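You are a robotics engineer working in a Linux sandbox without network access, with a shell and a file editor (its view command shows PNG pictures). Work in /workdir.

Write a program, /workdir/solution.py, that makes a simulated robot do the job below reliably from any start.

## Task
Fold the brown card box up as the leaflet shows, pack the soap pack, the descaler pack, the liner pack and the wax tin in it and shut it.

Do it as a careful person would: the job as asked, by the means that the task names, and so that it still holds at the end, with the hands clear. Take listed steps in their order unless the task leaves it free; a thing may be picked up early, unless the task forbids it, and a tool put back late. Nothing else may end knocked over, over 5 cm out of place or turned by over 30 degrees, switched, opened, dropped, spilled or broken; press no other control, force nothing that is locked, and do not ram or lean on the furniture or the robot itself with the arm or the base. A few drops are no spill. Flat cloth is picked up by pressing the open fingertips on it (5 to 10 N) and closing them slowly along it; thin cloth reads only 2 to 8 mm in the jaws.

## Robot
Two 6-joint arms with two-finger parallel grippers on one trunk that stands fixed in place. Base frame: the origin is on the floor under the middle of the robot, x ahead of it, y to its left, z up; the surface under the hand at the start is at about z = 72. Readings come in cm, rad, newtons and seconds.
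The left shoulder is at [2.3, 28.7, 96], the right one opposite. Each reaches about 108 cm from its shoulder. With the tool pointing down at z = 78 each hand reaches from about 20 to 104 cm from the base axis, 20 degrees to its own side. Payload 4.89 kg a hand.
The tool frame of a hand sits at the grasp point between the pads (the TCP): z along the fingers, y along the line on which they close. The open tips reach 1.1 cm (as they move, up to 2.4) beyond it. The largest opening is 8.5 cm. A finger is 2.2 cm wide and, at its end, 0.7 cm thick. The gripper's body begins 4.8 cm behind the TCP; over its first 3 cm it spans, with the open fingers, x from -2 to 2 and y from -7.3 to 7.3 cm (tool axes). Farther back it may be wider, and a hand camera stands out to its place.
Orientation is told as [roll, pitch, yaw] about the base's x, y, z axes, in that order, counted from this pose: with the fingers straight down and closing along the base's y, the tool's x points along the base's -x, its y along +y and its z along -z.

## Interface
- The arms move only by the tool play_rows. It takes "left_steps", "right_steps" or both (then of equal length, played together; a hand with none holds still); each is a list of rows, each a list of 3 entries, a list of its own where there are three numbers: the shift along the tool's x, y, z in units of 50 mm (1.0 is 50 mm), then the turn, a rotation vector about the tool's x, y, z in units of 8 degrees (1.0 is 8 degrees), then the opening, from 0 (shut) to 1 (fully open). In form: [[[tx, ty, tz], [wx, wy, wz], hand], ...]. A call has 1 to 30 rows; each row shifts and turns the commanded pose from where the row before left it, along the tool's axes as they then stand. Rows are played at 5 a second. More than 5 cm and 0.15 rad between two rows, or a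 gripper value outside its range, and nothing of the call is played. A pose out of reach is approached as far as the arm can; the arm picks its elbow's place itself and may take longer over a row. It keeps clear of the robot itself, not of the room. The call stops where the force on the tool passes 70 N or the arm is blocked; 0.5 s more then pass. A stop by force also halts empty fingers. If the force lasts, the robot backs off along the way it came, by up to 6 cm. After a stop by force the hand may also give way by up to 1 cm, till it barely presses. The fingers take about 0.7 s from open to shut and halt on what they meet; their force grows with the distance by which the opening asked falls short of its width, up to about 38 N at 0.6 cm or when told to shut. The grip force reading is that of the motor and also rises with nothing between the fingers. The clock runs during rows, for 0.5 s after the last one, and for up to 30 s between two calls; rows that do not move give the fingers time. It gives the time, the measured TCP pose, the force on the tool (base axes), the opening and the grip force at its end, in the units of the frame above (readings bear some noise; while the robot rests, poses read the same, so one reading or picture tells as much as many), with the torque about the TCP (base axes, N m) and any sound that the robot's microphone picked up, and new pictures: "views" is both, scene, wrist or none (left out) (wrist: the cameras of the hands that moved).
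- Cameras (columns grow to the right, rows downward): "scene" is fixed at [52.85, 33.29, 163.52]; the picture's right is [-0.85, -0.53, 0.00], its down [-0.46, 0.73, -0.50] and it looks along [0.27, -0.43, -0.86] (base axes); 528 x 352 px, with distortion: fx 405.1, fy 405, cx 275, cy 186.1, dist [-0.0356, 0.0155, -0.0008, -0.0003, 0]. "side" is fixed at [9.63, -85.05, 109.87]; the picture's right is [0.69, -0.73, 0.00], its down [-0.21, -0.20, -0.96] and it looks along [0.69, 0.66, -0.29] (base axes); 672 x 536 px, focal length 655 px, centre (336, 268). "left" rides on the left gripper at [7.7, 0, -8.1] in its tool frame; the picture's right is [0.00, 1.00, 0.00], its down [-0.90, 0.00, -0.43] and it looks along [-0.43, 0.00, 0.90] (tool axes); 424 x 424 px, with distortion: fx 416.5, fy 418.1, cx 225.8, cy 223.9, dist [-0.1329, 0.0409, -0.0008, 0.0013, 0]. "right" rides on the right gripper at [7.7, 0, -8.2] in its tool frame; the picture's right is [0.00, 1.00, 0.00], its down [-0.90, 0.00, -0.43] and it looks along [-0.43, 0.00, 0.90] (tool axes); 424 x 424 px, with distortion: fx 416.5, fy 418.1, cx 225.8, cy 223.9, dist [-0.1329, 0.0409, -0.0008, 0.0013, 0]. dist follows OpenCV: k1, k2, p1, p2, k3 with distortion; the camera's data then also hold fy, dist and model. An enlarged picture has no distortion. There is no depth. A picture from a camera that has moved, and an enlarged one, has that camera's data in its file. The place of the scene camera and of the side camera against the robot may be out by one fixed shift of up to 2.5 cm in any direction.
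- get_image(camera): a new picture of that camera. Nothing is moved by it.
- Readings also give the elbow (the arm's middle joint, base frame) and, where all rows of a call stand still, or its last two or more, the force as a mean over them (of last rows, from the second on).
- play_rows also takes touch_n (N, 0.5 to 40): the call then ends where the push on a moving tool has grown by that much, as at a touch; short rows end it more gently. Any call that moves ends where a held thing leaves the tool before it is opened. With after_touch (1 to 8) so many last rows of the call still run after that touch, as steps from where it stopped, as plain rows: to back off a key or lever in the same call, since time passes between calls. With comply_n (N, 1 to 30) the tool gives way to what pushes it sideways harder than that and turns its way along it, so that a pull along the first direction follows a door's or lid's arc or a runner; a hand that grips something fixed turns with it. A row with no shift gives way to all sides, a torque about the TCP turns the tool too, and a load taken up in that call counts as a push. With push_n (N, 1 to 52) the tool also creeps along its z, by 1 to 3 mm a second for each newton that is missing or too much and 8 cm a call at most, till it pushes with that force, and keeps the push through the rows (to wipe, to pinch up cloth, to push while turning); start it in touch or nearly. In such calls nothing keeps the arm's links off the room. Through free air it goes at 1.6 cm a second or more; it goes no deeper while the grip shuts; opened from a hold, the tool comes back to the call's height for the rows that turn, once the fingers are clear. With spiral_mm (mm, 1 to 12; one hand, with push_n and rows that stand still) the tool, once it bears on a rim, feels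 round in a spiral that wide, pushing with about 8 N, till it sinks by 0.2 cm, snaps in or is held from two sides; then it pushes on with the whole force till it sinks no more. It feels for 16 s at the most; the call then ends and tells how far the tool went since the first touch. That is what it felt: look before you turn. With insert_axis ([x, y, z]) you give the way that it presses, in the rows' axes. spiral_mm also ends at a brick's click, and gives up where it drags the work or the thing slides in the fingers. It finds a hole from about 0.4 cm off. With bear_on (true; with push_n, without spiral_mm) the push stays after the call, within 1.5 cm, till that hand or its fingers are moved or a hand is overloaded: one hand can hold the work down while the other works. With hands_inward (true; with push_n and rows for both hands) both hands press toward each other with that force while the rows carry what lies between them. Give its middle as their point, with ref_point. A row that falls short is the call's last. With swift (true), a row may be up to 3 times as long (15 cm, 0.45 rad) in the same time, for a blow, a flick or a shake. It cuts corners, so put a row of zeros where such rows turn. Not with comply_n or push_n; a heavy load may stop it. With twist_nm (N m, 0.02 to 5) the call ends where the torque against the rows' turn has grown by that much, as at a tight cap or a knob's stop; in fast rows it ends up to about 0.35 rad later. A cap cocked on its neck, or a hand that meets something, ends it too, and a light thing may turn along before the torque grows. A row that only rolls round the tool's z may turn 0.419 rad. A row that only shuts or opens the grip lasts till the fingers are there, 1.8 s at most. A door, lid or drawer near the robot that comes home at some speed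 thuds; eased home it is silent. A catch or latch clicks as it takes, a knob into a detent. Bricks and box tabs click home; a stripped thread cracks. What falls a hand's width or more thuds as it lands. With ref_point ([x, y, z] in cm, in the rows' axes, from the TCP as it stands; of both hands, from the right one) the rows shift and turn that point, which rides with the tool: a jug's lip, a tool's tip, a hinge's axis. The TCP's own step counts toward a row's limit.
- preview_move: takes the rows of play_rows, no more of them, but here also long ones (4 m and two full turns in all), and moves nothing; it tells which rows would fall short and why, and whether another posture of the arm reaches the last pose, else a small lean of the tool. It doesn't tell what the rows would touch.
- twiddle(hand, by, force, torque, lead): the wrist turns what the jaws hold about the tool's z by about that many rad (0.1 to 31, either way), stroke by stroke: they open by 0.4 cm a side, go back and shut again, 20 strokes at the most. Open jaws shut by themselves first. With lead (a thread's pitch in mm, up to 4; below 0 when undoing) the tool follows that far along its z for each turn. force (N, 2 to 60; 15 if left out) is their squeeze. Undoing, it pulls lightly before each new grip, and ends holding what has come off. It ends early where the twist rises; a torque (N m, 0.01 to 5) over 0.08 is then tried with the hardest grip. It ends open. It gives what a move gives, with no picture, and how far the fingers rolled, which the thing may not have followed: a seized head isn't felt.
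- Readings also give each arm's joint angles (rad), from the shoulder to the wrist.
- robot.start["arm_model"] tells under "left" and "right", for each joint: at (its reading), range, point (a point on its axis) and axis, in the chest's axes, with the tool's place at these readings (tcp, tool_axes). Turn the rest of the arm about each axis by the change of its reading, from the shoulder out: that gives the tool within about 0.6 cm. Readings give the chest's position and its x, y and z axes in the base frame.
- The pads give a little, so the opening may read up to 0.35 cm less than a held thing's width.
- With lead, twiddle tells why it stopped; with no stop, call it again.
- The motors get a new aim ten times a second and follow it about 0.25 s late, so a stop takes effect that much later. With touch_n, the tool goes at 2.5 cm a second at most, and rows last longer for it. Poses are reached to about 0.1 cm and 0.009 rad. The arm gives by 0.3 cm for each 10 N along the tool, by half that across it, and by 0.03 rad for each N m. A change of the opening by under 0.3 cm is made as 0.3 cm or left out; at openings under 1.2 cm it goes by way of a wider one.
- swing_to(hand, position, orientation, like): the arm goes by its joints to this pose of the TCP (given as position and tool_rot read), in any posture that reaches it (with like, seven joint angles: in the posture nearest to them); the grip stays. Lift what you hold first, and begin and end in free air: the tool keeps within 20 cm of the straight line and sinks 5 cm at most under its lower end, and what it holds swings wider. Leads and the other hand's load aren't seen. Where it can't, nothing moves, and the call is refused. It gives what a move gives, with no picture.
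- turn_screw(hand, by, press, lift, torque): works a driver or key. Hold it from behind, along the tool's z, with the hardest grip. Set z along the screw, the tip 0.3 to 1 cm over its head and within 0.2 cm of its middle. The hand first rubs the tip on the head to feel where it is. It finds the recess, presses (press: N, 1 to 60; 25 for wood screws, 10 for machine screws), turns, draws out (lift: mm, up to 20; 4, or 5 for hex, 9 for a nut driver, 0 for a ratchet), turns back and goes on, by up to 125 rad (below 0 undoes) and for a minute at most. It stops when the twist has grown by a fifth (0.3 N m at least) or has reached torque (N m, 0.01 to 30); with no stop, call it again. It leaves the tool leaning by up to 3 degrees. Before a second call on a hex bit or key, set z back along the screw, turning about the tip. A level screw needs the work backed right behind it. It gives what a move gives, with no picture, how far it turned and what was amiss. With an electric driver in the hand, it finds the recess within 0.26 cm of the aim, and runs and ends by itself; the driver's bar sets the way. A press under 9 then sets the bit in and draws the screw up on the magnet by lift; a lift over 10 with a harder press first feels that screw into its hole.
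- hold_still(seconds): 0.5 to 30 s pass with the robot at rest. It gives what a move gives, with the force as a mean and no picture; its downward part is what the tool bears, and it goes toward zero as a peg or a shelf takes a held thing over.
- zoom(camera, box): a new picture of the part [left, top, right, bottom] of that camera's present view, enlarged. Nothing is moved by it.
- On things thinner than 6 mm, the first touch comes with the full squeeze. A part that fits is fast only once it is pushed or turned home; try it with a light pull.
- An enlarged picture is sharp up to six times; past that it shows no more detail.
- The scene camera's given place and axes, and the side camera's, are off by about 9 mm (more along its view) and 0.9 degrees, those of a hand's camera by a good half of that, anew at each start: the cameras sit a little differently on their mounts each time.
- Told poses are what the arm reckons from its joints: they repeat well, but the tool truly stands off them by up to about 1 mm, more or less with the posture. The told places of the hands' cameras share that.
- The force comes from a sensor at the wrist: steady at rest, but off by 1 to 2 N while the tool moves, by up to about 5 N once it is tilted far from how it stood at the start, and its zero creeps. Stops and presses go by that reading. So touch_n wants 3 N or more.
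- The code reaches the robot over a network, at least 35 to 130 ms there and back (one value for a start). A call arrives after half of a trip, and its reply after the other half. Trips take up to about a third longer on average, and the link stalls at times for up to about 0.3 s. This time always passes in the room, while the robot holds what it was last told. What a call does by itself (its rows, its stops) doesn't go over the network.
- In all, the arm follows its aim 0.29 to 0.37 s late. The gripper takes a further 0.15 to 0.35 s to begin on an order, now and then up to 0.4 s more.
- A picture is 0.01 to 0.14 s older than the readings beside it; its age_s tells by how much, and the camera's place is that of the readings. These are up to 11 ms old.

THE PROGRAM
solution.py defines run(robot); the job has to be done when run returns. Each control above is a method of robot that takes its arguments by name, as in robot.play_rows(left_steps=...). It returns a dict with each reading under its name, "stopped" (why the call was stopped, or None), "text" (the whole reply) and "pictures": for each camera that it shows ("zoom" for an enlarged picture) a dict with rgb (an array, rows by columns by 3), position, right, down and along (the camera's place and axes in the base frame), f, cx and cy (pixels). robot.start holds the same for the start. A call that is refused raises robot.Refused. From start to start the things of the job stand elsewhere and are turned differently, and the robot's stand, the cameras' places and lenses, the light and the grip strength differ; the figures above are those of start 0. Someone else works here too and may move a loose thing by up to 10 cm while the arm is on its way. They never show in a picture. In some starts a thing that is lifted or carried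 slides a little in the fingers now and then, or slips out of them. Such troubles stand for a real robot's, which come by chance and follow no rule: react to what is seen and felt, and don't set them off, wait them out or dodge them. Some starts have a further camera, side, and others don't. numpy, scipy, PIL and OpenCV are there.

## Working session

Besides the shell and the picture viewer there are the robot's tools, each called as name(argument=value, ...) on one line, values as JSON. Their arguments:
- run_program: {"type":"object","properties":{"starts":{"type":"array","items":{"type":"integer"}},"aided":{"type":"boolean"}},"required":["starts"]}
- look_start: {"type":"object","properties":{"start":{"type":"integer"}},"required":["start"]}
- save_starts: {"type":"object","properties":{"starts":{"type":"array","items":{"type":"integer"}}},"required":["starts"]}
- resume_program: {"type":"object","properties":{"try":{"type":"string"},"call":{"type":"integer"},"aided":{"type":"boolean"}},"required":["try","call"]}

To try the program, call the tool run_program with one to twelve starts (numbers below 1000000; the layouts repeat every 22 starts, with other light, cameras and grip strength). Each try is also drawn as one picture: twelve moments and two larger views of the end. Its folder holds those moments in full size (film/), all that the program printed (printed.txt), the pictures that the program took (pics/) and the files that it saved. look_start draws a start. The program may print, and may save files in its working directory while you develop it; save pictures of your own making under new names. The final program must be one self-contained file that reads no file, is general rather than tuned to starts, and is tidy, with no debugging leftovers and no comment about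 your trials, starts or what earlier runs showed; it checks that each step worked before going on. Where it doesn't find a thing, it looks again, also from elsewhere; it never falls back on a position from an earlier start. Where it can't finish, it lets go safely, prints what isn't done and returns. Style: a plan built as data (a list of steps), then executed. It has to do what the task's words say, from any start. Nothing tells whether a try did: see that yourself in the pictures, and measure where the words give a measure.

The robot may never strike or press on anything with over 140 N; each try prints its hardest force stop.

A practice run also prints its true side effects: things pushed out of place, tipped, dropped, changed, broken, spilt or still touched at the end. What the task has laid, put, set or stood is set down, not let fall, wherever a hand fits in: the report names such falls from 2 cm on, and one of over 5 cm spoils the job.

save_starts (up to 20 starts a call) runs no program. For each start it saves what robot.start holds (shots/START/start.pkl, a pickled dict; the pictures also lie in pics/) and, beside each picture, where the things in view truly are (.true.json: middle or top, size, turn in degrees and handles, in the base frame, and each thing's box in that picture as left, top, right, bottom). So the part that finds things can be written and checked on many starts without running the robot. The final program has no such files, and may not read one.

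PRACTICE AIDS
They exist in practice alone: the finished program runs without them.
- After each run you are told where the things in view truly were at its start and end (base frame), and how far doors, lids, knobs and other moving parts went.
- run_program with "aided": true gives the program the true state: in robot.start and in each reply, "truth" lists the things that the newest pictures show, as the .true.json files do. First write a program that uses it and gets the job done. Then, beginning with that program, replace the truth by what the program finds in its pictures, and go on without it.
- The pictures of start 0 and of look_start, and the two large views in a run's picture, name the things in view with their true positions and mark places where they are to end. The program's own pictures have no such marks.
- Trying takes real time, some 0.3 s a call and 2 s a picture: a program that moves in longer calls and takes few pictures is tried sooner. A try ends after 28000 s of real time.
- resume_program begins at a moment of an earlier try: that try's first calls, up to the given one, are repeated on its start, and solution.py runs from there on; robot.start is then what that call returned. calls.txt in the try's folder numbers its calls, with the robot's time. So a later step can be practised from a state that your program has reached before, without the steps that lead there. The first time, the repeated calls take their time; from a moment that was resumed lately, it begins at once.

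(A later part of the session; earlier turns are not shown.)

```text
start 7: the program ran to its end; ended at 855 s after 329 calls; force stops 0; side effects: none; picture: runs/045_start7/film.png
truly, at the start (base frame, cm): brown card box middle [74.9, -20.8, 72.1], turned -165.0 degrees; soap pack middle [87.9, 10.9, 73.0], turned -12.0 degrees; brown card box inside top [74.9, -21.0, 72.3], turned -165.0 degrees; descaler pack middle [76.8, 19.5, 72.9], turned -178.0 degrees; liner pack middle [100.6, 3.0, 73.0], turned 65.0 degrees; wax tin middle [104.9, -18.5, 72.9], turned -113.0 degrees; brown card box right front ear middle [61.3, -13.0, 72.1], turned to -0.0 degrees (shut 90.0, open 0.0); brown card box right side middle [64.1, -23.6, 72.1], turned to 0.0 degrees (shut 90.0, open 0.0); brown card box right back ear middle [66.9, -34.1, 72.1], turned to 0.0 degrees (shut 90.0, open 0.0); brown card box front wall middle [72.1, -10.3, 72.1], turned to -0.0 degrees (shut 90.0, open 0.0); brown card box wall top middle [71.4, -7.6, 72.1], turned to -0.0 degrees (shut 90.0, open 0.0); brown card box inner wall middle [70.7, -4.9, 72.1], turned to 0.0 degrees (shut 90.0, open 0.0); brown card box back wall middle [77.6, -31.3, 72.1], turned to -0.0 degrees (shut 90.0, open 0.0); yellow tray middle [69.6, 42.0, 73.4], turned -90.0 degrees; brown card box right lid wing middle [70.6, -44.2, 72.1], turned to 0.0 degrees (shut 90.0, open 0.0); lift rod middle [88.4, 39.7, 82.8], turned -90.0 degrees
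truly, at the end (base frame, cm): brown card box middle [70.7, -8.5, 72.1], turned -180.0 degrees; soap pack middle [67.8, -6.0, 73.3], turned -90.0 degrees; brown card box inside top [70.7, -8.7, 72.3], turned -180.0 degrees; descaler pack middle [74.3, -11.8, 73.2], turned -180.0 degrees; liner pack middle [74.1, -5.8, 73.3], turned 90.0 degrees; wax tin middle [67.7, -12.3, 73.2], turned -9.0 degrees
truly, parts that move: brown card box right front ear turns from 90 (shut) to 0 (open) degrees: -0 at the start, -71.5 to 141.9 on the way, 89.6 at the end; brown card box right side turns from 90 (shut) to 0 (open) degrees: 0 at the start, 0 to 158.9 on the way, 89.5 at the end; brown card box right back ear turns from 90 (shut) to 0 (open) degrees: 0 at the start, -71.4 to 172 on the way, 89.8 at the end; brown card box front wall turns from 90 (shut) to 0 (open) degrees: -0 at the start, -0.1 to 93.2 on the way, 89.5 at the end; brown card box wall top turns from 90 (shut) to 0 (open) degrees: -0 at the start, -0 to 83.2 on the way, 81.5 at the end; brown card box inner wall turns from 90 (shut) to 0 (open) degrees: 0 at the start, 0 to 148.6 on the way, 97.8 at the end; brown card box back wall turns from 90 (shut) to 0 (open) degrees: -0 at the start, -1.4 to 90.6 on the way, 87.6 at the end; brown card box right lid wing turns from 90 (shut) to 0 (open) degrees: 0 at the start, 0 to 172 on the way, 98.3 at the end
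 -16.6   1. ]
[18] bring the box to where both 
  [23] take desc err=[-0.1  0.   0.5] at [-12.2 -38.5   3.9] right tilt 20 w 4.2
  [29] located desc err=[ 0.1 -0.1 -0.2] at [-16.  -37.1   0.9]
  [46] seen err=(0.09,-0.15,0.0) rs=58/55
  [65] seen err=(0.20,-0.15,-0.4)
[65] raise the right side
  [76] seen err=(0.11,-0.07,-0.3) rs=83/82 rbe=-34/-36 rfe=-34/-34
[76] raise the left side
  [92] seen err=(0.19,-0.11,-0.2) ls=82/81 lbe=-31/-33 lfe=-31/-33
[92] turn the back ears in
  [105] seen err=(0.14,-0.12,-0.2) rbe=74/91 lbe=73/77
[105] turn the front ears in
  [117] seen err=(0.13,-0.01,-0.1) rfe=74/87 ls=77/77 lbe=73/85 lfe=75/82
[117] crease the inner wall
  [130] seen err=(0.20,-0.05,-0.9) fw=5/0 iw=78/82
[130] raise the front wall and loc
  [159] seen err=(0.23,-0.12,-1.0) fw=90/92 wt=82/81 iw=98/98 rs=89/87 rfe=90/89 ls=89/89 lfe=90/89
[159] square the back ears
  [171] seen err=(0.22,-0.09,-0.4) rbe=92/98 lbe=93/96
[171] fold the lid's right wing up
  [188] seen err=(0.23,-0.12,-0.5) rw=100/99
[188] fold the lid's left wing up
  [203] seen err=(0.25,-0.10,-0.5) lw=100/110
[203] fold the lid's flap up
  [217] seen err=(0.24,-0.06,-0.6) flap=49/47
[217] pack the wax tin
  [222] take wax  err=[0.2 0.  0. ] at [-34.2  10.5   3.8] right tilt 32 w 5.4
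  [228] located wax  err=[ 0.3 -0.1  0. ] at [-21.1  12.6   0.9]
  [233] take wax  err=[ 0.3 -0.   0. ] at [-21.   12.6   3.8] right tilt 0 w 5.4
  [239] located wax  err=[0.3 0.1 0. ] at [3.2 3.8 1.2]
  [242] seen err=(0.21,-0.05,-0.5)
[242] pack the descaler pack
  [247] take desc err=[ 0.2  0.1 -0.4] at [-10.4 -27.3   3.9] left tilt 0 w 4.2
  [253] located desc err=[ 1.1 -0.3  0.1] at [-3.4  3.3  1.2]
  [256] seen err=(0.23,-0.06,-0.5)
[256] pack the soap pack
  [261] take soap err=[0.1 0.1 0.1] at [-17.4 -19.1   4. ] left tilt 0 w 4.5
  [267] located soap err=[ 0.3 -0.1 -0.3] at [ 3.1 -2.5  1.3]
  [270] seen err=(0.22,-0.07,-0.5)
[270] pack the liner pack
  [275] take line err=[ 0.1  0.  -1. ] at [-30.2 -11.1   3.9] left tilt 32 w 7.0
  [281] located line err=[ 0.2 -0.1  0.1] at [-16.9 -19.8   1. ]
  [286] take line err=[ 0.2 -0.  -0.1] at [-16.9 -19.8   4. ] left tilt 0 w 4.4
  [292] located line err=[ 0.3 -0.1 -0.7] at [-3.2 -2.7  1.3]
  [295] seen err=(0.20,-0.08,-0.5) lbe=93/101
[295] lift the lid
  [308] seen err=(0.06,-0.07,-0.6) bw=0/21 flap=49/103
[308] shut the lid
  [328] seen err=(0.22,-0.02,-0.1) bw=88/89 lid=94/92 flap=85/88 lbe=90/102
[328] take the hands away
end 329 calls 3318 s sim 854.5

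start 2: the program ran to its end; ended at 665 s after 252 calls; force stops 0; side effects: none; picture: runs/045_start2/film.png
truly, at the start (base frame, cm): brown card box middle [74.9, -24.9, 72.1], turned 8.0 degrees; soap pack middle [97.0, 12.1, 73.0], turned 79.0 degrees; brown card box inside top [74.9, -24.8, 72.3], turned 8.0 degrees; descaler pack middle [80.9, 14.4, 72.9], turned 138.0 degrees; liner pack middle [97.4, -10.2, 73.0], turned -82.0 degrees; wax tin middle [91.6, 2.2, 72.9], turned -103.0 degrees; brown card box lid flap middle [70.8, 5.9, 72.1], turned to 0.0 degrees (shut 90.0, open 0.0); brown card box left lid wing middle [62.1, -4.9, 72.1], turned to 0.0 degrees (shut 90.0, open 0.0); lift rod middle [83.4, 34.7, 82.8], turned -90.0 degrees; brown card box lid middle [72.1, -3.9, 72.1], turned to 0.0 degrees (shut 90.0, open 0.0); brown card box left side middle [63.9, -26.4, 72.1], turned to 0.0 degrees (shut 90.0, open 0.0); brown card box left front ear middle [65.4, -37.3, 72.1], turned to -0.0 degrees (shut 90.0, open 0.0); yellow tray middle [64.6, 37.0, 73.4], turned -90.0 degrees; brown card box front wall middle [76.4, -35.7, 72.1], turned to -0.0 degrees (shut 90.0, open 0.0); brown card box wall top middle [76.8, -38.5, 72.1], turned to -0.0 degrees (shut 90.0, open 0.0); brown card box inner wall middle [77.1, -41.2, 72.1], turned to 0.0 degrees (shut 90.0, open 0.0)
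truly, at the end (base frame, cm): brown card box middle [66.0, -12.1, 72.1], turned -177.0 degrees; soap pack middle [97.0, 12.1, 73.0], turned 79.0 degrees; brown card box inside top [66.0, -12.3, 72.3], turned -177.0 degrees; descaler pack middle [69.4, -15.4, 73.2], turned -177.0 degrees; liner pack middle [97.4, -10.2, 73.0], turned -82.0 degrees; wax tin middle [62.8, -16.1, 73.2], turned -23.0 degrees; brown card box wall top middle [65.6, -4.0, 77.1], turned to 78.8 degrees (shut 90.0, open 0.0); brown card box inner wall middle [65.6, -4.4, 74.8], turned to 100.2 degrees (shut 90.0, open 0.0); brown card box front wall middle [65.6, -3.7, 74.6], turned to 89.5 degrees (shut 90.0, open 0.0); brown card box right front ear middle [59.8, -4.3, 74.7], turned to 89.8 degrees (shut 90.0, open 0.0); brown card box left front ear middle [71.4, -3.8, 74.7], turned to 89.8 degrees (shut 90.0, open 0.0); brown card box lid flap middle [67.4, -42.5, 73.7], turned to 48.9 degrees (shut 90.0, open 0.0); brown card box left lid wing middle [74.8, -33.3, 74.0], turned to 100.4 degrees (shut 90.0, open 0.0); brown card box right lid wing middle [59.2, -34.0, 74.0], turned to 100.5 degrees (shut 90.0, open 0.0); brown card box lid middle [67.0, -33.3, 72.2], turned to -0.0 degrees (shut 90.0, open 0.0); brown card box right side middle [57.3, -12.5, 74.6], turned to 88.6 degrees (shut 90.0, open 0.0)
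truly, parts that move: brown card box lid flap turns from 90 (shut) to 0 (open) degrees: 0 at the start, 0 to 97.2 on the way, 48.9 at the end; brown card box left lid wing turns from 90 (shut) to 0 (open) degrees: 0 at the start, 0 to 172 on the way, 100.4 at the end; brown card box lid turns from 90 (shut) to 0 (open) degrees: 0 at the start, 0 to 0.2 on the way, -0 at the end; brown card box left side turns from 90 (shut) to 0 (open) degrees: 0 at the start, 0 to 158.8 on the way, 88.6 at the end; brown card box left front ear turns from 90 (shut) to 0 (open) degrees: -0 at the start, -70.8 to 141 on the way, 89.8 at the end; brown card box front wall turns from 90 (shut) to 0 (open) degrees: -0 at the start, -0.1 to 90.8 on the way, 89.5 at the end; brown card box wall top turns from 90 (shut) to 0 (open) degrees: -0 at the start, -0 to 80.7 on the way, 78.8 at the end; brown card box inner wall turns from 90 (shut) to 0 (open) degrees: 0 at the start, 0 to 147.2 on the way, 100.2 at the end
[0] find the box and the four th
  [18] survey err=(0.09,0.01,-0.5)
  home [ 65.4 -12. ] edge 49.7 wax  err=[ 0.2 -0.   0. ] at [20.  24.7  0.9] desc err=[ 0.2 -0.   0.2] at [11.  38.2  0.9] soap err=[ 0.1  0.  -0.6] at [26.7 33.8  1. ] line err=[ 0.2 -0.   0.1] at [24.1 11.6  1. ]
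[18] bring the box to where both 
  [23] take wax  err=[0. 0. 0.] at [20.  24.7  3.9] right tilt 20 w 5.4
  [29] located wax  err=[0.1 0.1 0. ] at [-12.8  41.8   0.9]
  [45] seen err=(0.01,0.10,0.3) rs=59/59
  [65] seen err=(0.04,-0.01,0.5)
[65] raise the right side
  [76] seen err=(-0.08,-0.00,0.5) rs=84/83 rbe=-35/-36 rfe=-35/-36
[76] raise the left side
  [90] seen err=(-0.01,-0.00,0.5) ls=83/82 lbe=-33/-35 lfe=-33/-34
[90] turn the back ears in
  [102] seen err=(-0.04,-0.04,0.6) rbe=75/78 lbe=74/87
[102] turn the front ears in
  [114] seen err=(-0.02,-0.03,0.5) rs=80/79 rbe=75/85 rfe=76/84 ls=79/78 lfe=76/84
[114] crease the inner wall
  [129] seen err=(-0.09,0.01,0.9) iw=77/80
[129] raise the front wall and loc
  [152] seen err=(0.02,-0.00,0.2) fw=90/91 wt=79/82 iw=100/98 rs=89/88 rbe=75/91 rfe=90/86 ls=89/88 lfe=90/88
[152] square the back ears
  [164] seen err=(0.05,0.04,0.2) rbe=93/98 lbe=93/98
[164] fold the lid's right wing up
  [183] seen err=(-0.08,-0.09,0.0) rw=100/114
[183] fold the lid's left wing up
  [198] seen err=(-0.03,0.00,-0.0) lw=100/107
[198] fold the lid's flap up
  [212] seen err=(-0.02,-0.05,-0.1) flap=49/50 rbe=93/103
[212] pack the wax tin
  [217] take wax  err=[0.2 0.  0. ] at [  7.8 -27.4   3.9] right tilt 0 w 5.4
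  [223] located wax  err=[0.2 0.1 0. ] at [3.4 3.8 1.2]
  [226] seen err=(-0.01,-0.06,-0.1)
[226] pack the descaler pack
  [231] take desc err=[ 0.1 -0.   0.4] at [-16.2 -25.7   3.9] left tilt 0 w 4.2
  [249] located desc err=[ 1.4 -0.   1.5] at [-3.2  3.4  1.2]
pack the descaler pack: the descaler pack does not lie in the box
  [252] seen err=(-0.02,-0.07,-0.0) lbe=93/103
  [252] take desc err=[ 1.4 -0.   1.5] at [-3.2  3.4  1.2] False
  [252] take desc err=[ 1.4 -0.   1.5] at [-3.2  3.4  1.2] False
  [252] take desc err=[ 1.4 -0.   1.5] at [-3.2  3.4  1.2] False
pack the descaler pack: no hand reaches the descaler pack
GAVE UP
end 252 calls 2611 s sim 665.1

start 1: the program ran to its end; ended at 537 s after 204 calls; force stops 0; side effects: none; picture: runs/045_start1/film.png
truly, at the start (base frame, cm): brown card box middle [87.0, -21.6, 72.1], turned 165.0 degrees; soap pack middle [87.3, 23.4, 73.0], turned -46.0 degrees; brown card box inside top [87.0, -21.8, 72.3], turned 165.0 degrees; descaler pack middle [72.5, 2.0, 72.9], turned -104.0 degrees; liner pack middle [91.1, 10.1, 73.0], turned 64.0 degrees; wax tin middle [63.6, 8.2, 72.9], turned -126.0 degrees; lift rod middle [83.4, 44.7, 82.8], turned -90.0 degrees; brown card box right lid wing middle [71.6, -39.7, 72.1], turned to 0.0 degrees (shut 90.0, open 0.0); brown card box right back ear middle [73.5, -29.1, 72.1], turned to 0.0 degrees (shut 90.0, open 0.0); brown card box lid middle [81.4, -42.1, 72.1], turned to 0.0 degrees (shut 90.0, open 0.0); rod stand middle [83.3, 44.5, 75.0], turned -90.0 degrees; yellow tray middle [64.6, 47.0, 73.4], turned -90.0 degrees; brown card box back wall middle [84.2, -32.1, 72.1], turned to -0.0 degrees (shut 90.0, open 0.0); brown card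 box right side middle [76.3, -18.7, 72.1], turned to 0.0 degrees (shut 90.0, open 0.0); brown card box lid flap middle [78.8, -51.6, 72.1], turned to 0.0 degrees (shut 90.0, open 0.0); cloth clip middle [81.3, -60.0, 73.0], turned -90.0 degrees
truly, at the end (base frame, cm): brown card box middle [67.6, -14.3, 72.1], turned -177.0 degrees; soap pack middle [87.3, 23.4, 73.0], turned -46.0 degrees; brown card box inside top [67.6, -14.5, 72.3], turned -177.0 degrees; descaler pack middle [81.6, 4.8, 72.9], turned -26.0 degrees; liner pack middle [91.1, 10.1, 73.0], turned 64.0 degrees; wax tin middle [57.0, 13.0, 72.9], turned -122.0 degrees; brown card box lid middle [68.7, -35.5, 72.1], turned to -0.0 degrees (shut 90.0, open 0.0); brown card box left back ear middle [73.9, -21.9, 74.6], turned to 93.2 degrees (shut 90.0, open 0.0); brown card box left lid wing middle [78.8, -35.3, 72.2], turned to 0.0 degrees (shut 90.0, open 0.0); brown card box back wall middle [68.1, -25.2, 72.1], turned to -0.0 degrees (shut 90.0, open 0.0); brown card box right back ear middle [62.1, -22.5, 74.6], turned to 92.6 degrees (shut 90.0, open 0.0); brown card box lid flap middle [69.2, -45.4, 72.2], turned to 0.0 degrees (shut 90.0, open 0.0); brown card box right lid wing middle [58.6, -36.3, 72.2], turned to 0.0 degrees (shut 90.0, open 0.0); brown card box left side middle [76.2, -13.8, 74.6], turned to 89.2 degrees (shut 90.0, open 0.0); brown card box right side middle [58.9, -14.8, 74.6], turned to 89.2 degrees (shut 90.0, open 0.0); brown card box wall top middle [67.1, -6.2, 77.0], turned to 90.9 degrees (shut 90.0, open 0.0)
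truly, parts that move: brown card box right lid wing turns from 90 (shut) to 0 (open) degrees: 0 at the start, 0 to 0 on the way, 0 at the end; brown card box right back ear turns from 90 (shut) to 0 (open) degrees: 0 at the start, -73.5 to 172 on the way, 92.6 at the end; brown card box lid turns from 90 (shut) to 0 (open) degrees: 0 at the start, 0 to 0.1 on the way, -0 at the end; brown card box back wall turns from 90 (shut) to 0 (open) degrees: -0 at the start, -1 to 0.1 on the way, -0 at the end; brown card box right side turns from 90 (shut) to 0 (open) degrees: 0 at the start, 0 to 159.5 on the way, 89.2 at the end; brown card box lid flap turns from 90 (shut) to 0 (open) degrees: 0 at the start, 0 to 0 on the way, 0 at the end; brown card box right front ear turns from 90 (shut) to 0 (open) degrees: -0 at the start, -73.5 to 141.4 on the way, 89.6 at the end; brown card box front wall turns from 90 (shut) to 0 (open) degrees: -0 at the start, -0.1 to 92 on the way, 89.4 at the end
[0] find the box and the four th
  [18] survey err=(-0.08,-0.18,-0.4)
  home [ 65.4 -14. ] edge 49.7 wax  err=[ 0.  -0.2  0. ] at [ 30.5 -22.7   0.9] desc err=[ 0.1 -0.2  0.6] at [ 20.2 -19.1   0.9] soap err=[-0.  -0.1  0. ] at [ 11.7 -43.7   1. ] line err=[ 0.1 -0.1 -0.6] at [  4.5 -31.8   1. ]
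[18] bring the box to where both 
  [23] take wax  err=[-0.1  0.   0. ] at [ 30.5 -22.7   3.9] left tilt 0 w 5.4
  [29] located wax  err=[-0.1 -0.   0. ] at [ 38.1 -25.6   0.9]
  [34] take desc err=[0.  0.2 0.3] at [ 20.1 -19.1   3.9] left tilt 0 w 4.2
  [40] located desc err=[-0.1 -0.   0.1] at [ 14.7 -23.8   0.9]
  [47] seen err=(-0.04,-0.22,0.3)
  [63] seen err=(-0.07,-0.22,0.4) ls=59/58
  [82] seen err=(0.06,-0.18,-1.8)
  [87] take desc err=[-0.1  0.2  0.1] at [-12.5 -19.5   3.9] left tilt 0 w 4.2
  [93] located desc err=[ 0.1 -0.  -1.2] at [-15.  -19.1   0.9]
[93] raise the right side
  [107] seen err=(0.12,-0.12,-1.2) rs=84/84 rbe=-35/-35 rfe=-35/-35
[107] raise the left side
  [117] seen err=(0.11,-0.11,-1.2) ls=83/82 lbe=-32/-34 lfe=-32/-33
[117] turn the back ears in
  [129] seen err=(0.19,-0.10,-1.2) rbe=75/95 lbe=73/88
[129] turn the front ears in
  [141] seen err=(0.11,-0.10,-1.2) rs=81/80 rfe=74/87 ls=78/77 lfe=75/81
[141] crease the inner wall
  [155] seen err=(0.21,-0.17,-1.2) fw=3/0 iw=77/79
[155] raise the front wall and loc
  [183] seen err=(0.17,-0.12,-0.9) fw=89/92 wt=91/81 iw=88/98 rs=90/88 rfe=90/86 ls=90/90 lfe=90/88
[183] square the back ears
  [195] seen err=(0.19,-0.15,-1.3) rbe=93/96 lbe=93/96
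[195] fold the lid's right wing up
fold the lid's right wing up: left hand out of reach, approached as far as the arm can
  [202] seen err=(0.15,-0.11,-1.3)
fold the lid's right wing up: left hand out of reach, approached as far as the arm can
GAVE UP
end 204 calls 1965 s sim 536.9

start 5: the program ran to its end; ended at 642 s after 256 calls; force stops 0; side effects: none; picture: runs/045_start5/film.png
truly, at the start (base frame, cm): brown card box middle [74.7, -9.5, 72.1], turned 164.0 degrees; soap pack middle [77.5, 20.5, 73.0], turned -8.0 degrees; brown card box inside top [74.7, -9.6, 72.3], turned 164.0 degrees; descaler pack middle [76.7, 40.3, 72.9], turned 112.0 degrees; liner pack middle [92.8, 26.4, 73.0], turned -61.0 degrees; wax tin middle [63.1, 17.7, 72.9], turned -90.0 degrees; brown card box right side middle [64.0, -6.5, 72.1], turned to 0.0 degrees (shut 90.0, open 0.0); brown card box right back ear middle [61.1, -16.9, 72.1], turned to 0.0 degrees (shut 90.0, open 0.0); brown card box right front ear middle [67.0, 4.1, 72.1], turned to -0.0 degrees (shut 90.0, open 0.0); lift rod middle [73.5, 54.7, 82.8], turned -90.0 degrees; brown card box back wall middle [71.8, -20.0, 72.1], turned to -0.0 degrees (shut 90.0, open 0.0); brown card box right lid wing middle [59.2, -27.5, 72.1], turned to 0.0 degrees (shut 90.0, open 0.0); yellow tray middle [54.6, 57.0, 73.4], turned -90.0 degrees; brown card box front wall middle [77.7, 1.0, 72.1], turned to -0.0 degrees (shut 90.0, open 0.0); brown card box wall top middle [78.4, 3.7, 72.1], turned to -0.0 degrees (shut 90.0, open 0.0); brown card box lid middle [69.0, -29.9, 72.1], turned to 0.0 degrees (shut 90.0, open 0.0)
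truly, at the end (base frame, cm): brown card box middle [54.6, -3.9, 72.1], turned -178.0 degrees; soap pack middle [77.5, 20.5, 73.0], turned -8.0 degrees; brown card box inside top [54.6, -4.1, 72.3], turned -178.0 degrees; descaler pack middle [58.1, -7.5, 73.2], turned -178.0 degrees; liner pack middle [92.8, 26.4, 73.0], turned -61.0 degrees; wax tin middle [51.8, -8.1, 73.2], turned 166.0 degrees; brown card box wall top middle [54.3, 4.2, 77.1], turned to 82.6 degrees (shut 90.0, open 0.0); brown card box inner wall middle [54.3, 3.8, 74.7], turned to 96.5 degrees (shut 90.0, open 0.0); brown card box front wall middle [54.3, 4.5, 74.6], turned to 89.5 degrees (shut 90.0, open 0.0); brown card box right front ear middle [48.6, 4.0, 74.7], turned to 89.6 degrees (shut 90.0, open 0.0); brown card box left front ear middle [60.1, 4.4, 74.7], turned to 89.6 degrees (shut 90.0, open 0.0); brown card box lid flap middle [55.5, -34.4, 73.6], turned to 46.5 degrees (shut 90.0, open 0.0); brown card box right lid wing middle [47.4, -25.7, 74.0], turned to 100.4 degrees (shut 90.0, open 0.0); brown card box left lid wing middle [63.1, -25.2, 74.0], turned to 100.4 degrees (shut 90.0, open 0.0); brown card box right side middle [45.9, -4.2, 74.6], turned to 88.8 degrees (shut 90.0, open 0.0); brown card box left side middle [63.3, -3.6, 74.6], turned to 88.8 degrees (shut 90.0, open 0.0)
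truly, parts that move: brown card box right side turns from 90 (shut) to 0 (open) degrees: 0 at the start, 0 to 159 on the way, 88.8 at the end; brown card box right back ear turns from 90 (shut) to 0 (open) degrees: 0 at the start, -71.9 to 172 on the way, 92.4 at the end; brown card box right front ear turns from 90 (shut) to 0 (open) degrees: -0 at the start, -71.9 to 144.6 on the way, 89.6 at the end; brown card box back wall turns from 90 (shut) to 0 (open) degrees: -0 at the start, -0.7 to -0 on the way, 0 at the end; brown card box right lid wing turns from 90 (shut) to 0 (open) degrees: 0 at the start, 0 to 172 on the way, 100.4 at the end; brown card box front wall turns from 90 (shut) to 0 (open) degrees: -0 at the start, -0.1 to 93.7 on the way, 89.5 at the end; brown card box wall top turns from 90 (shut) to 0 (open) degrees: -0 at the start, -0 to 84.3 on the way, 82.6 at the end; brown card box lid turns from 90 (shut) to 0 (open) degrees: 0 at the start, 0 to 0.2 on the way, -0 at the end
[0] find the box and the four th
  [18] survey err=(0.05,-0.07,0.4)
  home [55.4 -4. ] edge 39.7 wax  err=[0.2 0.  0. ] at [ 18.6 -23.1   0.9] desc err=[0.1 0.  0.4] at [ 11.5 -48.6   0.9] soap err=[0.1 0.1 0.2] at [  5.4 -29.7   1. ] line err=[ 0.3 -0.1  0.2] at [ -7.7 -39.5   1. ]
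[18] bring the box to where both 
  [23] take wax  err=[-0.  -0.1  0. ] at [ 18.5 -23.3   3.9] left tilt 0 w 5.4
  [29] located wax  err=[ 0.1 -0.   0. ] at [ 17.7 -26.8   0.9]
  [42] seen err=(0.07,-0.08,-0.3) rs=58/55
  [61] seen err=(-0.06,-0.09,0.0)
[61] raise the right side
  [73] seen err=(0.04,-0.07,0.1) rs=84/83 rbe=-34/-36 rfe=-34/-35
[73] raise the left side
  [89] seen err=(0.00,-0.10,0.1) ls=83/82 lbe=-33/-34 lfe=-33/-33
[89] turn the back ears in
  [101] seen err=(0.04,-0.08,0.2) rbe=74/79 lbe=74/78
[101] turn the front ears in
  [114] seen err=(0.03,-0.11,0.2) rs=80/79 rfe=76/82 ls=79/78 lfe=74/83
[114] crease the inner wall
  [128] seen err=(-0.09,-0.04,0.7) fw=4/0 iw=78/82 lbe=74/84
[128] raise the front wall and loc
  [157] seen err=(-0.01,-0.06,0.3) fw=90/93 wt=83/81 iw=96/98 rs=89/89 rbe=74/85 rfe=90/87 ls=89/87 lfe=90/91
[157] square the back ears
  [169] seen err=(-0.02,-0.10,0.2) rbe=92/96 lbe=93/98
[169] fold the lid's right wing up
  [186] seen err=(-0.02,-0.18,0.1) rw=100/99
[186] fold the lid's left wing up
  [202] seen err=(0.06,-0.17,0.1) lw=100/99
[202] fold the lid's flap up
  [216] seen err=(-0.01,-0.17,0.1) flap=46/47
[216] pack the wax tin
  [221] take wax  err=[0.2 0.  0. ] at [-11.2 -24.7   3.9] left tilt 0 w 5.4
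  [227] located wax  err=[ 0.3 -0.2  0. ] at [2.9 3.9 1.2]
  [230] seen err=(-0.03,-0.20,0.1)
[230] pack the descaler pack
  [235] take desc err=[ 0.  -0.   0.4] at [-23.8 -43.5   3.9] left tilt 0 w 4.2
pack the descaler pack: the descaler pack is not seen
  [256] seen err=(-0.03,-0.18,0.2)
  [256] take desc err=[-0.   0.1  0.1] at [-3.4  3.6  1.2] False
  [256] take desc err=[-0.   0.1  0.1] at [-3.4  3.6  1.2] False
  [256] take desc err=[-0.   0.1  0.1] at [-3.4  3.6  1.2] False
pack the descaler pack: no hand reaches the descaler pack
GAVE UP
end 256 calls 2465 s sim 641.7

start 9: the program ran to its end; ended at 203 s after 83 calls; force stops 0; side effects: none; picture: runs/045_start9/film.png
truly, at the start (base frame, cm): brown card box middle [76.7, -22.0, 72.1], turned -103.0 degrees; soap pack middle [69.2, 23.8, 73.0], turned -100.0 degrees; brown card box inside top [76.8, -22.1, 72.3], turned -103.0 degrees; descaler pack middle [67.0, 37.6, 72.9], turned 55.0 degrees; liner pack middle [64.6, 7.0, 73.0], turned 104.0 degrees; wax tin middle [85.1, 9.5, 72.9], turned 53.0 degrees; lift rod middle [68.5, 49.7, 82.8], turned -90.0 degrees; brown card box front wall middle [66.1, -19.5, 72.1], turned to -0.0 degrees (shut 90.0, open 0.0); brown card box wall top middle [63.4, -18.9, 72.1], turned to -0.0 degrees (shut 90.0, open 0.0); brown card box inner wall middle [60.7, -18.2, 72.1], turned to 0.0 degrees (shut 90.0, open 0.0); brown card box right front ear middle [63.4, -30.3, 72.1], turned to -0.0 degrees (shut 90.0, open 0.0); rod stand middle [68.3, 49.5, 75.0], turned -90.0 degrees; brown card box left front ear middle [68.5, -8.7, 72.1], turned to -0.0 degrees (shut 90.0, open 0.0); brown card box right side middle [74.1, -32.8,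 72.1], turned to 0.0 degrees (shut 90.0, open 0.0); brown card box left side middle [79.2, -11.2, 72.1], turned to 0.0 degrees (shut 90.0, open 0.0); brown card box back wall middle [87.2, -24.5, 72.1], turned to -0.0 degrees (shut 90.0, open 0.0)
truly, at the end (base frame, cm): brown card box middle [55.2, -11.7, 72.2], turned 180.0 degrees; soap pack middle [69.2, 23.8, 73.0], turned -100.0 degrees; brown card box inside top [55.2, -11.9, 72.3], turned 180.0 degrees; descaler pack middle [67.0, 37.6, 72.9], turned 55.0 degrees; liner pack middle [68.8, 11.2, 73.0], turned 154.0 degrees; wax tin middle [85.1, 9.5, 72.9], turned 53.0 degrees; brown card box right front ear middle [45.0, -1.0, 74.4], turned to -26.3 degrees (shut 90.0, open 0.0); brown card box right side middle [46.2, -11.7, 74.6], turned to 81.4 degrees (shut 90.0, open 0.0); brown card box front wall middle [55.3, -0.9, 72.2], turned to 0.0 degrees (shut 90.0, open 0.0); brown card box wall top middle [55.3, 1.9, 72.2], turned to 0.0 degrees (shut 90.0, open 0.0); brown card box inner wall middle [55.3, 4.7, 72.2], turned to 0.0 degrees (shut 90.0, open 0.0); brown card box left front ear middle [66.4, -0.8, 72.2], turned to 0.0 degrees (shut 90.0, open 0.0); brown card box right back ear middle [45.0, -22.2, 74.4], turned to -26.3 degrees (shut 90.0, open 0.0); brown card box left side middle [66.3, -11.8, 72.2], turned to 0.0 degrees (shut 90.0, open 0.0); brown card box back wall middle [55.2, -22.6, 72.1], turned to -0.0 degrees (shut 90.0, open 0.0); brown card box left back ear middle [66.3, -22.6, 72.2], turned to 0.0 degrees (shut 90.0, open 0.0)
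truly, parts that move: brown card box front wall turns from 90 (shut) to 0 (open) degrees: -0 at the start, -0 to -0 on the way, 0 at the end; brown card box wall top turns from 90 (shut) to 0 (open) degrees: -0 at the start, -0 to -0 on the way, 0 at the end; brown card box inner wall turns from 90 (shut) to 0 (open) degrees: 0 at the start, 0 to 0 on the way, 0 at the end; brown card box right front ear turns from 90 (shut) to 0 (open) degrees: -0 at the start, -56.4 to -0 on the way, -26.3 at the end; brown card box left front ear turns from 90 (shut) to 0 (open) degrees: -0 at the start, -0 to -0 on the way, 0 at the end; brown card box right side turns from 90 (shut) to 0 (open) degrees: 0 at the start, 0 to 154.5 on the way, 81.4 at the end; brown card box left side turns from 90 (shut) to 0 (open) degrees: 0 at the start, 0 to 0 on the way, 0 at the end; brown card box back wall turns from 90 (shut) to 0 (open) degrees: -0 at the start, -0 to -0 on the way, -0 at the end
[0] find the box and the four th
  [18] survey err=(0.14,-0.03,-0.3)
  home [ 55.9 -12. ] edge 35.7 wax  err=[0.3 0.  0. ] at [-32.6   0.8   0.9] desc err=[ 0.1  0.  -0.4] at [-55.8 -23.3   0.9] soap err=[ 0.3 -0.1  1.2] at [-42.8 -18.    1. ] line err=[0.2 0.  0.3] at [-25.4 -18.6   1. ]
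[18] bring the box to where both 
  [23] take line err=[ 0.  -0.2  0.1] at [-25.4 -18.7   4. ] left tilt 0 w 4.4
  [29] located line err=[ 0.2 -0.2 -0.1] at [-30.5 -15.5   1. ]
  [44] seen err=(0.22,-0.02,-0.2) rs=59/56
  [64] seen err=(-0.61,-0.05,5.4)
[64] raise the right side
  [74] seen err=(-0.46,-0.22,3.4) rs=81/86 rbe=-26/-36 rfe=-26/-29
[74] raise the left side
raise the left side: the box has moved
  [80] seen err=(-0.48,-0.18,3.6)
raise the left side: the box has moved
GAVE UP
end 83 calls 769 s sim 203.0

start 20: the program ran to its end; ended at 692 s after 262 calls; force stops 0; side effects: wax tin was let fall 4 cm into its place; picture: runs/045_start20/film.png
truly, at the start (base frame, cm): brown card box middle [77.1, -26.8, 72.1], turned -133.0 degrees; soap pack middle [84.8, 3.9, 73.0], turned 134.0 degrees; brown card box inside top [77.2, -26.9, 72.3], turned -133.0 degrees; descaler pack middle [100.7, 4.4, 72.9], turned 61.0 degrees; liner pack middle [71.0, -2.1, 73.0], turned -8.0 degrees; wax tin middle [84.5, 17.6, 72.9], turned -133.0 degrees; brown card box right front ear middle [61.5, -27.4, 72.1], turned to -0.0 degrees (shut 90.0, open 0.0); brown card box right side middle [69.5, -34.9, 72.1], turned to 0.0 degrees (shut 90.0, open 0.0); brown card box front wall middle [69.1, -19.4, 72.1], turned to -0.0 degrees (shut 90.0, open 0.0); brown card box wall top middle [67.1, -17.5, 72.1], turned to -0.0 degrees (shut 90.0, open 0.0); brown card box inner wall middle [65.1, -15.6, 72.1], turned to 0.0 degrees (shut 90.0, open 0.0); brown card box right back ear middle [77.4, -42.3, 72.1], turned to 0.0 degrees (shut 90.0, open 0.0); lift rod middle [83.4, 34.7, 82.8], turned -90.0 degrees; brown card box back wall middle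 [85.0, -34.2, 72.1], turned to -0.0 degrees (shut 90.0, open 0.0); brown card box left front ear middle [76.6, -11.2, 72.1], turned to -0.0 degrees (shut 90.0, open 0.0); brown card box left side middle [84.7, -18.7, 72.1], turned to 0.0 degrees (shut 90.0, open 0.0)
truly, at the end (base frame, cm): brown card box middle [66.5, -10.1, 72.2], turned -179.0 degrees; soap pack middle [86.8, 7.2, 73.0], turned -149.0 degrees; brown card box inside top [66.5, -10.3, 72.3], turned -179.0 degrees; descaler pack middle [100.7, 4.4, 72.9], turned 61.0 degrees; liner pack middle [79.0, 11.0, 73.0], turned 36.0 degrees; wax tin middle [78.3, 8.5, 74.9], turned -161.0 degrees
truly, parts that move: brown card box right front ear turns from 90 (shut) to 0 (open) degrees: -0 at the start, -67.4 to 145.1 on the way, 89.9 at the end; brown card box right side turns from 90 (shut) to 0 (open) degrees: 0 at the start, 0 to 157.7 on the way, 88.6 at the end; brown card box front wall turns from 90 (shut) to 0 (open) degrees: -0 at the start, -0.1 to 91.1 on the way, 89.6 at the end; brown card box wall top turns from 90 (shut) to 0 (open) degrees: -0 at the start, -0 to 80.3 on the way, 78.7 at the end; brown card box inner wall turns from 90 (shut) to 0 (open) degrees: 0 at the start, 0 to 146.5 on the way, 100.3 at the end; brown card box right back ear turns from 90 (shut) to 0 (open) degrees: 0 at the start, -67.4 to 172 on the way, 92.9 at the end; brown card box back wall turns from 90 (shut) to 0 (open) degrees: -0 at the start, -0.5 to -0 on the way, -0 at the end; brown card box left front ear turns from 90 (shut) to 0 (open) degrees: -0 at the start, -69.6 to 138.1 on the way, 89.9 at the end
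[0] find the box and the four th
  [18] survey err=(-0.09,0.09,-0.1)
  home [ 65.4 -10. ] edge 49.7 wax  err=[0.  0.1 0. ] at [-37.5 -24.8   0.9] desc err=[-0.   0.1 -0.7] at [-38.9  -3.9   0.9] soap err=[-0.1  0.1 -0.2] at [-27.7 -15.2   1. ] line err=[ 0.1  0.1 -0.2] at [-13.9 -21.2   1. ]
[18] bring the box to where both 
  [23] take line err=[0. 0. 0.] at [-13.9 -21.2   4. ] right tilt 0 w 4.4
  [29] located line err=[ 0.   0.1 -0.2] at [-28.8 -24.3   1. ]
  [45] seen err=(-0.08,0.13,0.1) rs=59/55
  [64] seen err=(-0.25,0.04,1.6)
[64] raise the right side
  [75] seen err=(-0.32,0.01,1.4) rs=83/83 rbe=-31/-34 rfe=-31/-34
[75] raise the left side
raise the left side: the finger does not catch the panel's edge
  [89] seen err=(-0.29,0.00,1.4)
  [105] seen err=(-0.32,-0.02,1.4) ls=83/81 lbe=-33/-32 lfe=-33/-34
[105] turn the back ears in
  [117] seen err=(-0.29,0.10,1.5) rbe=75/81 lbe=74/84
[117] turn the front ears in
  [129] seen err=(-0.28,0.09,1.5) rs=78/77 rfe=76/76 lfe=75/83
[129] crease the inner wall
  [143] seen err=(-0.33,0.12,1.0) iw=77/81
[143] raise the front wall and loc
  [166] seen err=(-0.34,0.03,0.9) fw=90/91 wt=79/81 iw=100/98 rs=89/89 rfe=90/84 ls=89/86 lfe=90/90
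[166] square the back ears
  [178] seen err=(-0.35,0.07,1.0) rbe=93/98 lbe=93/98
[178] fold the lid's right wing up
  [194] seen err=(-0.34,0.08,0.8) rw=100/107
[194] fold the lid's left wing up
  [209] seen err=(-0.32,0.03,0.7) lw=100/98
[209] fold the lid's flap up
  [223] seen err=(-0.31,-0.07,0.7) flap=49/52 lbe=93/103
[223] pack the wax tin
  [228] take wax  err=[ 0.2 -0.1  0. ] at [-19.5 -26.5   3.9] left tilt 0 w 5.4
pack the wax tin: stopped in row 9 (left hand): the held thing left the tool; the commanded pose is now the measured one
  [235] seen err=(-0.25,-0.10,1.5)
  [240] take soap err=[-0.1  0.   0.4] at [-18.8 -13.1   4. ] right tilt 20 w 4.5
  [246] located soap err=[0.1 0.  1.8] at [-21.3 -16.5   1. ]
pack the wax tin: the wax tin is not seen
GAVE UP
end 262 calls 2734 s sim 691.7

start 15: the program ran to its end; ended at 473 s after 186 calls; force stops 2, the hardest at 70 N; side effects: none; picture: runs/045_start15/film.png
truly, at the start (base frame, cm): brown card box middle [82.3, -26.1, 72.1], turned -139.0 degrees; soap pack middle [63.3, -5.0, 73.0], turned -116.0 degrees; brown card box inside top [82.4, -26.2, 72.3], turned -139.0 degrees; descaler pack middle [80.4, 20.2, 72.9], turned -82.0 degrees; liner pack middle [77.1, 4.7, 73.0], turned 14.0 degrees; wax tin middle [65.5, 10.6, 72.9], turned -94.0 degrees; lift rod middle [63.4, 39.7, 82.8], turned -90.0 degrees; brown card box right front ear middle [66.7, -24.9, 72.1], turned to -0.0 degrees (shut 90.0, open 0.0); brown card box right side middle [73.9, -33.3, 72.1], turned to 0.0 degrees (shut 90.0, open 0.0); brown card box wall top middle [73.4, -15.7, 72.1], turned to -0.0 degrees (shut 90.0, open 0.0); brown card box front wall middle [75.2, -17.8, 72.1], turned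 to -0.0 degrees (shut 90.0, open 0.0); brown card box inner wall middle [71.7, -13.6, 72.1], turned to 0.0 degrees (shut 90.0, open 0.0); rod stand middle [63.3, 39.5, 75.0], turned -90.0 degrees; brown card box right back ear middle [80.9, -41.5, 72.1], turned to 0.0 degrees (shut 90.0, open 0.0); yellow tray middle [44.6, 42.0, 73.4], turned -90.0 degrees; brown card box left front ear middle [83.6, -10.5, 72.1], turned to -0.0 degrees (shut 90.0, open 0.0)
truly, at the end (base frame, cm): brown card box middle [54.5, -21.6, 72.2], turned -178.0 degrees; soap pack middle [56.9, 8.9, 73.0], turned -33.0 degrees; brown card box inside top [54.5, -21.8, 72.3], turned -178.0 degrees; descaler pack middle [80.4, 20.2, 72.9], turned -82.0 degrees; liner pack middle [77.1, 4.7, 73.0], turned 14.0 degrees; wax tin middle [65.5, 10.6, 72.9], turned -94.0 degrees; brown card box lid middle [55.2, -42.8, 72.1], turned to 0.0 degrees (shut 90.0, open 0.0); brown card box right lid wing middle [45.1, -43.5, 72.2], turned to 0.0 degrees (shut 90.0, open 0.0); brown card box left lid wing middle [65.3, -42.8, 72.2], turned to 0.1 degrees (shut 90.0, open 0.0); brown card box back wall middle [54.9, -32.5, 72.2], turned to -0.0 degrees (shut 90.0, open 0.0); brown card box left back ear middle [60.7, -29.3, 74.7], turned to 92.8 degrees (shut 90.0, open 0.0); brown card box right back ear middle [48.8, -29.8, 74.7], turned to 92.1 degrees (shut 90.0, open 0.0); brown card box lid flap middle [55.5, -52.7, 72.2], turned to 0.1 degrees (shut 90.0, open 0.0); brown card box left side middle [63.2, -21.3, 74.6], turned to 88.6 degrees (shut 90.0, open 0.0); brown card box right side middle [45.8, -21.9, 74.6], turned to 88.6 degrees (shut 90.0, open 0.0); brown card box inner wall middle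 [54.2, -13.9, 74.8], turned to 98.9 degrees (shut 90.0, open 0.0)
truly, parts that move: brown card box right front ear turns from 90 (shut) to 0 (open) degrees: -0 at the start, -74.7 to 141.9 on the way, 89.9 at the end; brown card box right side turns from 90 (shut) to 0 (open) degrees: 0 at the start, 0 to 159.9 on the way, 88.6 at the end; brown card box wall top turns from 90 (shut) to 0 (open) degrees: -0 at the start, -0.1 to 80.8 on the way, 80.2 at the end; brown card box front wall turns from 90 (shut) to 0 (open) degrees: -0 at the start, -0.1 to 91.6 on the way, 89.5 at the end; brown card box inner wall turns from 90 (shut) to 0 (open) degrees: 0 at the start, 0 to 146.1 on the way, 98.9 at the end; brown card box right back ear turns from 90 (shut) to 0 (open) degrees: 0 at the start, -74.6 to 172 on the way, 92.1 at the end; brown card box left front ear turns from 90 (shut) to 0 (open) degrees: -0 at the start, -69.3 to 141.3 on the way, 89.9 at the end; brown card box left side turns from 90 (shut) to 0 (open) degrees: 0 at the start, 0 to 158.4 on the way, 88.6 at the end
[0] find the box and the four th
  [18] survey err=(0.02,-0.07,-0.5)
  home [ 55.9 -22. ] edge 29.7 wax  err=[ 0.1 -0.   0. ] at [-11.1 -38.9   0.9] desc err=[ 0.1 -0.   0.3] at [-28.7 -36.5   0.9] soap err=[ 0.1 -0.1  0. ] at [  0.7 -28.5   1. ] line err=[0.1 0.  0.6] at [-16.1 -26.9   1. ]
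[18] bring the box to where both 
  [23] take soap err=[-0.  -0.   0.1] at [  0.6 -28.2   4. ] left tilt 0 w 4.5
  [29] located soap err=[0.1 0.1 0. ] at [ -3.5 -43.2   1. ]
  [44] seen err=(0.06,-0.03,-0.4) rs=58/54
  [64] seen err=(0.11,-0.12,-0.0)
[64] raise the right side
  [74] seen err=(0.08,-0.10,-0.9) rs=85/83 rbe=-36/-37 rfe=-36/-36
[74] raise the left side
  [89] seen err=(0.10,-0.06,-0.8) ls=82/81 lbe=-32/-34 lfe=-32/-34
[89] turn the back ears in
  [101] seen err=(0.02,-0.09,-0.7) rbe=74/83 lbe=74/81
[101] turn the front ears in
  [114] seen err=(0.04,-0.07,-0.7) rs=81/79 rfe=74/82 ls=79/78 lfe=74/79
[114] crease the inner wall
  [130] seen err=(0.16,-0.03,-0.5) iw=76/80
[130] raise the front wall and loc
  [153] seen err=(0.13,-0.04,-0.0) fw=90/92 wt=80/81 iw=99/98 rs=89/87 rfe=90/89 ls=89/89 lfe=90/89
[153] square the back ears
  [165] seen err=(0.12,-0.05,-0.5) rbe=92/97 lbe=93/98
[165] fold the lid's right wing up
fold the lid's right wing up: stopped in row 4 (right hand): the force on the tool passed its limit at 70 N (the readings are from after the stop); the commanded pose is now the measured one
  [177] seen err=(0.13,-0.08,-0.5)
fold the lid's right wing up: stopped in row 5 (right hand): the force on the tool passed its limit at 70 N (the readings are from after the stop); the commanded pose is now the measured one
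GAVE UP
end 186 calls 1963 s sim 472.9

start 8: the program ran to its end; ended at 657 s after 248 calls; force stops 0; side effects: none; picture: runs/045_start8/film.png
truly, at the start (base frame, cm): brown card box middle [75.0, -21.6, 72.1], turned -171.0 degrees; soap pack middle [87.3, 7.9, 73.0], turned -122.0 degrees; brown card box inside top [75.1, -21.8, 72.3], turned -171.0 degrees; descaler pack middle [77.4, 29.6, 72.9], turned 102.0 degrees; liner pack middle [87.9, 18.8, 73.0], turned -6.0 degrees; wax tin middle [98.9, 3.3, 72.9], turned 4.0 degrees; brown card box right side middle [64.1, -23.4, 72.1], turned to 0.0 degrees (shut 90.0, open 0.0); brown card box right front ear middle [62.4, -12.5, 72.1], turned to -0.0 degrees (shut 90.0, open 0.0); brown card box front wall middle [73.4, -10.9, 72.1], turned to -0.0 degrees (shut 90.0, open 0.0); brown card box right back ear middle [65.8, -34.1, 72.1], turned to 0.0 degrees (shut 90.0, open 0.0); brown card box wall top middle [72.9, -8.1, 72.1], turned to -0.0 degrees (shut 90.0, open 0.0); brown card box inner wall middle [72.5, -5.4, 72.1], turned to 0.0 degrees (shut 90.0, open 0.0); brown card box back wall middle [76.7, -32.4, 72.1], turned to 0.0 degrees (shut 90.0, open 0.0); yellow tray middle [64.6, 47.0, 73.4], turned -90.0 degrees; brown card box left side middle [86.0, -19.9, 72.1], turned to 0.0 degrees (shut 90.0, open 0.0); brown card box left front ear middle [84.3, -9.1, 72.1], turned to -0.0 degrees (shut 90.0, open 0.0)
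truly, at the end (base frame, cm): brown card box middle [66.4, -14.2, 72.1], turned -179.0 degrees; soap pack middle [87.3, 7.9, 73.0], turned -122.0 degrees; brown card box inside top [66.4, -14.4, 72.3], turned -179.0 degrees; descaler pack middle [69.8, -17.5, 73.2], turned 2.0 degrees; liner pack middle [87.9, 18.8, 73.0], turned -6.0 degrees; wax tin middle [63.3, -18.2, 73.2], turned -61.0 degrees; brown card box wall top middle [66.2, -6.1, 77.1], turned to 84.0 degrees (shut 90.0, open 0.0); brown card box inner wall middle [66.2, -6.5, 74.7], turned to 95.1 degrees (shut 90.0, open 0.0); brown card box front wall middle [66.2, -5.8, 74.6], turned to 89.4 degrees (shut 90.0, open 0.0); brown card box right front ear middle [60.4, -6.2, 74.7], turned to 89.6 degrees (shut 90.0, open 0.0); brown card box left front ear middle [72.0, -5.9, 74.7], turned to 89.6 degrees (shut 90.0, open 0.0); brown card box lid flap middle [67.2, -44.6, 73.6], turned to 47.3 degrees (shut 90.0, open 0.0); brown card box left lid wing middle [74.8, -35.5, 74.0], turned to 100.4 degrees (shut 90.0, open 0.0); brown card box right lid wing middle [59.1, -35.9, 74.0], turned to 100.5 degrees (shut 90.0, open 0.0); brown card box lid middle [67.0, -35.4, 72.2], turned to -0.1 degrees (shut 90.0, open 0.0); brown card box right side middle [57.7, -14.4, 74.6], turned to 88.9 degrees (shut 90.0, open 0.0)
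truly, parts that move: brown card box right side turns from 90 (shut) to 0 (open) degrees: 0 at the start, 0 to 159.3 on the way, 88.9 at the end; brown card box right front ear turns from 90 (shut) to 0 (open) degrees: -0 at the start, -72.9 to 145.5 on the way, 89.6 at the end; brown card box front wall turns from 90 (shut) to 0 (open) degrees: -0 at the start, -0.1 to 91.8 on the way, 89.4 at the end; brown card box right back ear turns from 90 (shut) to 0 (open) degrees: 0 at the start, -72.8 to 172 on the way, 92.7 at the end; brown card box wall top turns from 90 (shut) to 0 (open) degrees: -0 at the start, -0 to 85.7 on the way, 84 at the end; brown card box inner wall turns from 90 (shut) to 0 (open) degrees: 0 at the start, 0 to 147.5 on the way, 95.1 at the end; brown card box back wall turns from 90 (shut) to 0 (open) degrees: 0 at the start, -0.3 to 0 on the way, 0 at the end; brown card box left side turns from 90 (shut) to 0 (open) degrees: 0 at the start, 0 to 158.3 on the way, 88.9 at the end
[0] find the box and the four th
  [18] survey err=(0.09,-0.10,-0.0)
  home [ 65.4 -14. ] edge 49.7 wax  err=[0.2 0.  0. ] at [-27.4 -21.    0.9] desc err=[ 0.1 -0.1  0.2] at [-10.3 -50.3   0.9] soap err=[ 0.  -0.  -0.6] at [-16.7 -27.3   1. ] line err=[0.1 0.  0. ] at [-19. -38.   1.]
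[18] bring the box to where both 
  [34] seen err=(0.06,-0.09,0.3) rs=58/56
  [53] seen err=(-0.14,-0.07,1.6)
[53] raise the right side
  [65] seen err=(-0.15,-0.08,1.5) rs=84/84 rbe=-35/-36 rfe=-35/-38
[65] raise the left side
  [79] seen err=(-0.22,-0.08,1.5) ls=83/80 lbe=-32/-31 lfe=-32/-33
[79] turn the back ears in
  [91] seen err=(-0.22,-0.08,1.5) rbe=74/80 lbe=74/81
[91] turn the front ears in
  [103] seen err=(-0.19,-0.12,1.5) rs=79/78 rfe=76/81 ls=80/78 lfe=73/89
[103] crease the inner wall
  [118] seen err=(-0.31,-0.03,1.0) fw=3/0 iw=77/83 rfe=76/87
[118] raise the front wall and loc
  [147] seen err=(-0.26,-0.12,1.0) fw=89/93 wt=84/81 iw=95/98 rs=89/90 rfe=90/87 ls=89/85 lfe=90/94
[147] square the back ears
  [160] seen err=(-0.29,-0.03,1.0) rbe=93/97 lbe=93/98
[160] fold the lid's right wing up
  [177] seen err=(-0.33,-0.05,1.9) rw=100/108
[177] fold the lid's left wing up
  [193] seen err=(-0.29,-0.17,1.8) lw=100/98
[193] fold the lid's flap up
  [208] seen err=(-0.28,-0.23,1.8) flap=47/49 lbe=93/104
[208] pack the wax tin
  [213] take wax  err=[0.3 0.  0. ] at [-33.6 -15.8   3.9] left tilt 32 w 5.4
  [219] located wax  err=[ 0.1 -0.1  0. ] at [-13.6 -24.7   0.9]
  [224] take wax  err=[ 0.3 -0.   0. ] at [-13.6 -24.5   3.9] left tilt 0 w 5.4
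  [230] located wax  err=[ 0.4 -0.1  0. ] at [3.  3.6 1.2]
  [233] seen err=(-0.25,-0.19,1.8)
[233] pack the descaler pack
  [239] take desc err=[-0.1  0.3  1.2] at [-13.5 -43.5   3.9] left tilt 0 w 4.2
  [245] located desc err=[ 1.2 -0.2  0.2] at [-3.5  3.3  1.2]
pack the descaler pack: the descaler pack does not lie in the box
  [248] seen err=(-0.28,-0.23,1.8) rw=100/114
  [248] take desc err=[ 1.2 -0.2  0.2] at [-3.5  3.2  1.2] False
  [248] take desc err=[ 1.2 -0.2  0.2] at [-3.5  3.2  1.2] False
  [248] take desc err=[ 1.2 -0.2  0.2] at [-3.5  3.2  1.2] False
pack the descaler pack: no hand reaches the descaler pack
GAVE UP
end 248 calls 2488 s sim 656.4

start 0: the program ran to its end; ended at 888 s after 340 calls; force stops 0; side effects: none; picture: runs/045_start0/film.png
truly, at the start (base frame, cm): brown card box middle [74.9, -30.8, 72.1], turned -167.0 degrees; soap pack middle [94.6, -8.9, 73.0], turned -178.0 degrees; brown card box inside top [74.9, -31.0, 72.3], turned -167.0 degrees; descaler pack middle [78.9, 8.4, 72.9], turned -95.0 degrees; liner pack middle [63.4, 17.0, 73.0], turned 164.0 degrees; wax tin middle [91.1, 12.2, 72.9], turned -28.0 degrees; brown card box right side middle [64.1, -33.3, 72.1], turned to 0.0 degrees (shut 90.0, open 0.0); brown card box right front ear middle [61.6, -22.6, 72.1], turned to -0.0 degrees (shut 90.0, open 0.0); lift rod middle [73.4, 34.7, 82.8], turned -90.0 degrees; brown card box right back ear middle [66.5, -43.9, 72.1], turned to 0.0 degrees (shut 90.0, open 0.0); brown card box front wall middle [72.5, -20.2, 72.1], turned to -0.0 degrees (shut 90.0, open 0.0); brown card box back wall middle [77.4, -41.4, 72.1], turned to -0.0 degrees (shut 90.0, open 0.0); brown card box wall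 top middle [71.8, -17.5, 72.1], turned to -0.0 degrees (shut 90.0, open 0.0); brown card box inner wall middle [71.2, -14.8, 72.1], turned to 0.0 degrees (shut 90.0, open 0.0); brown card box right lid wing middle [69.9, -54.1, 72.1], turned to 0.0 degrees (shut 90.0, open 0.0); yellow tray middle [54.6, 37.0, 73.4], turned -90.0 degrees
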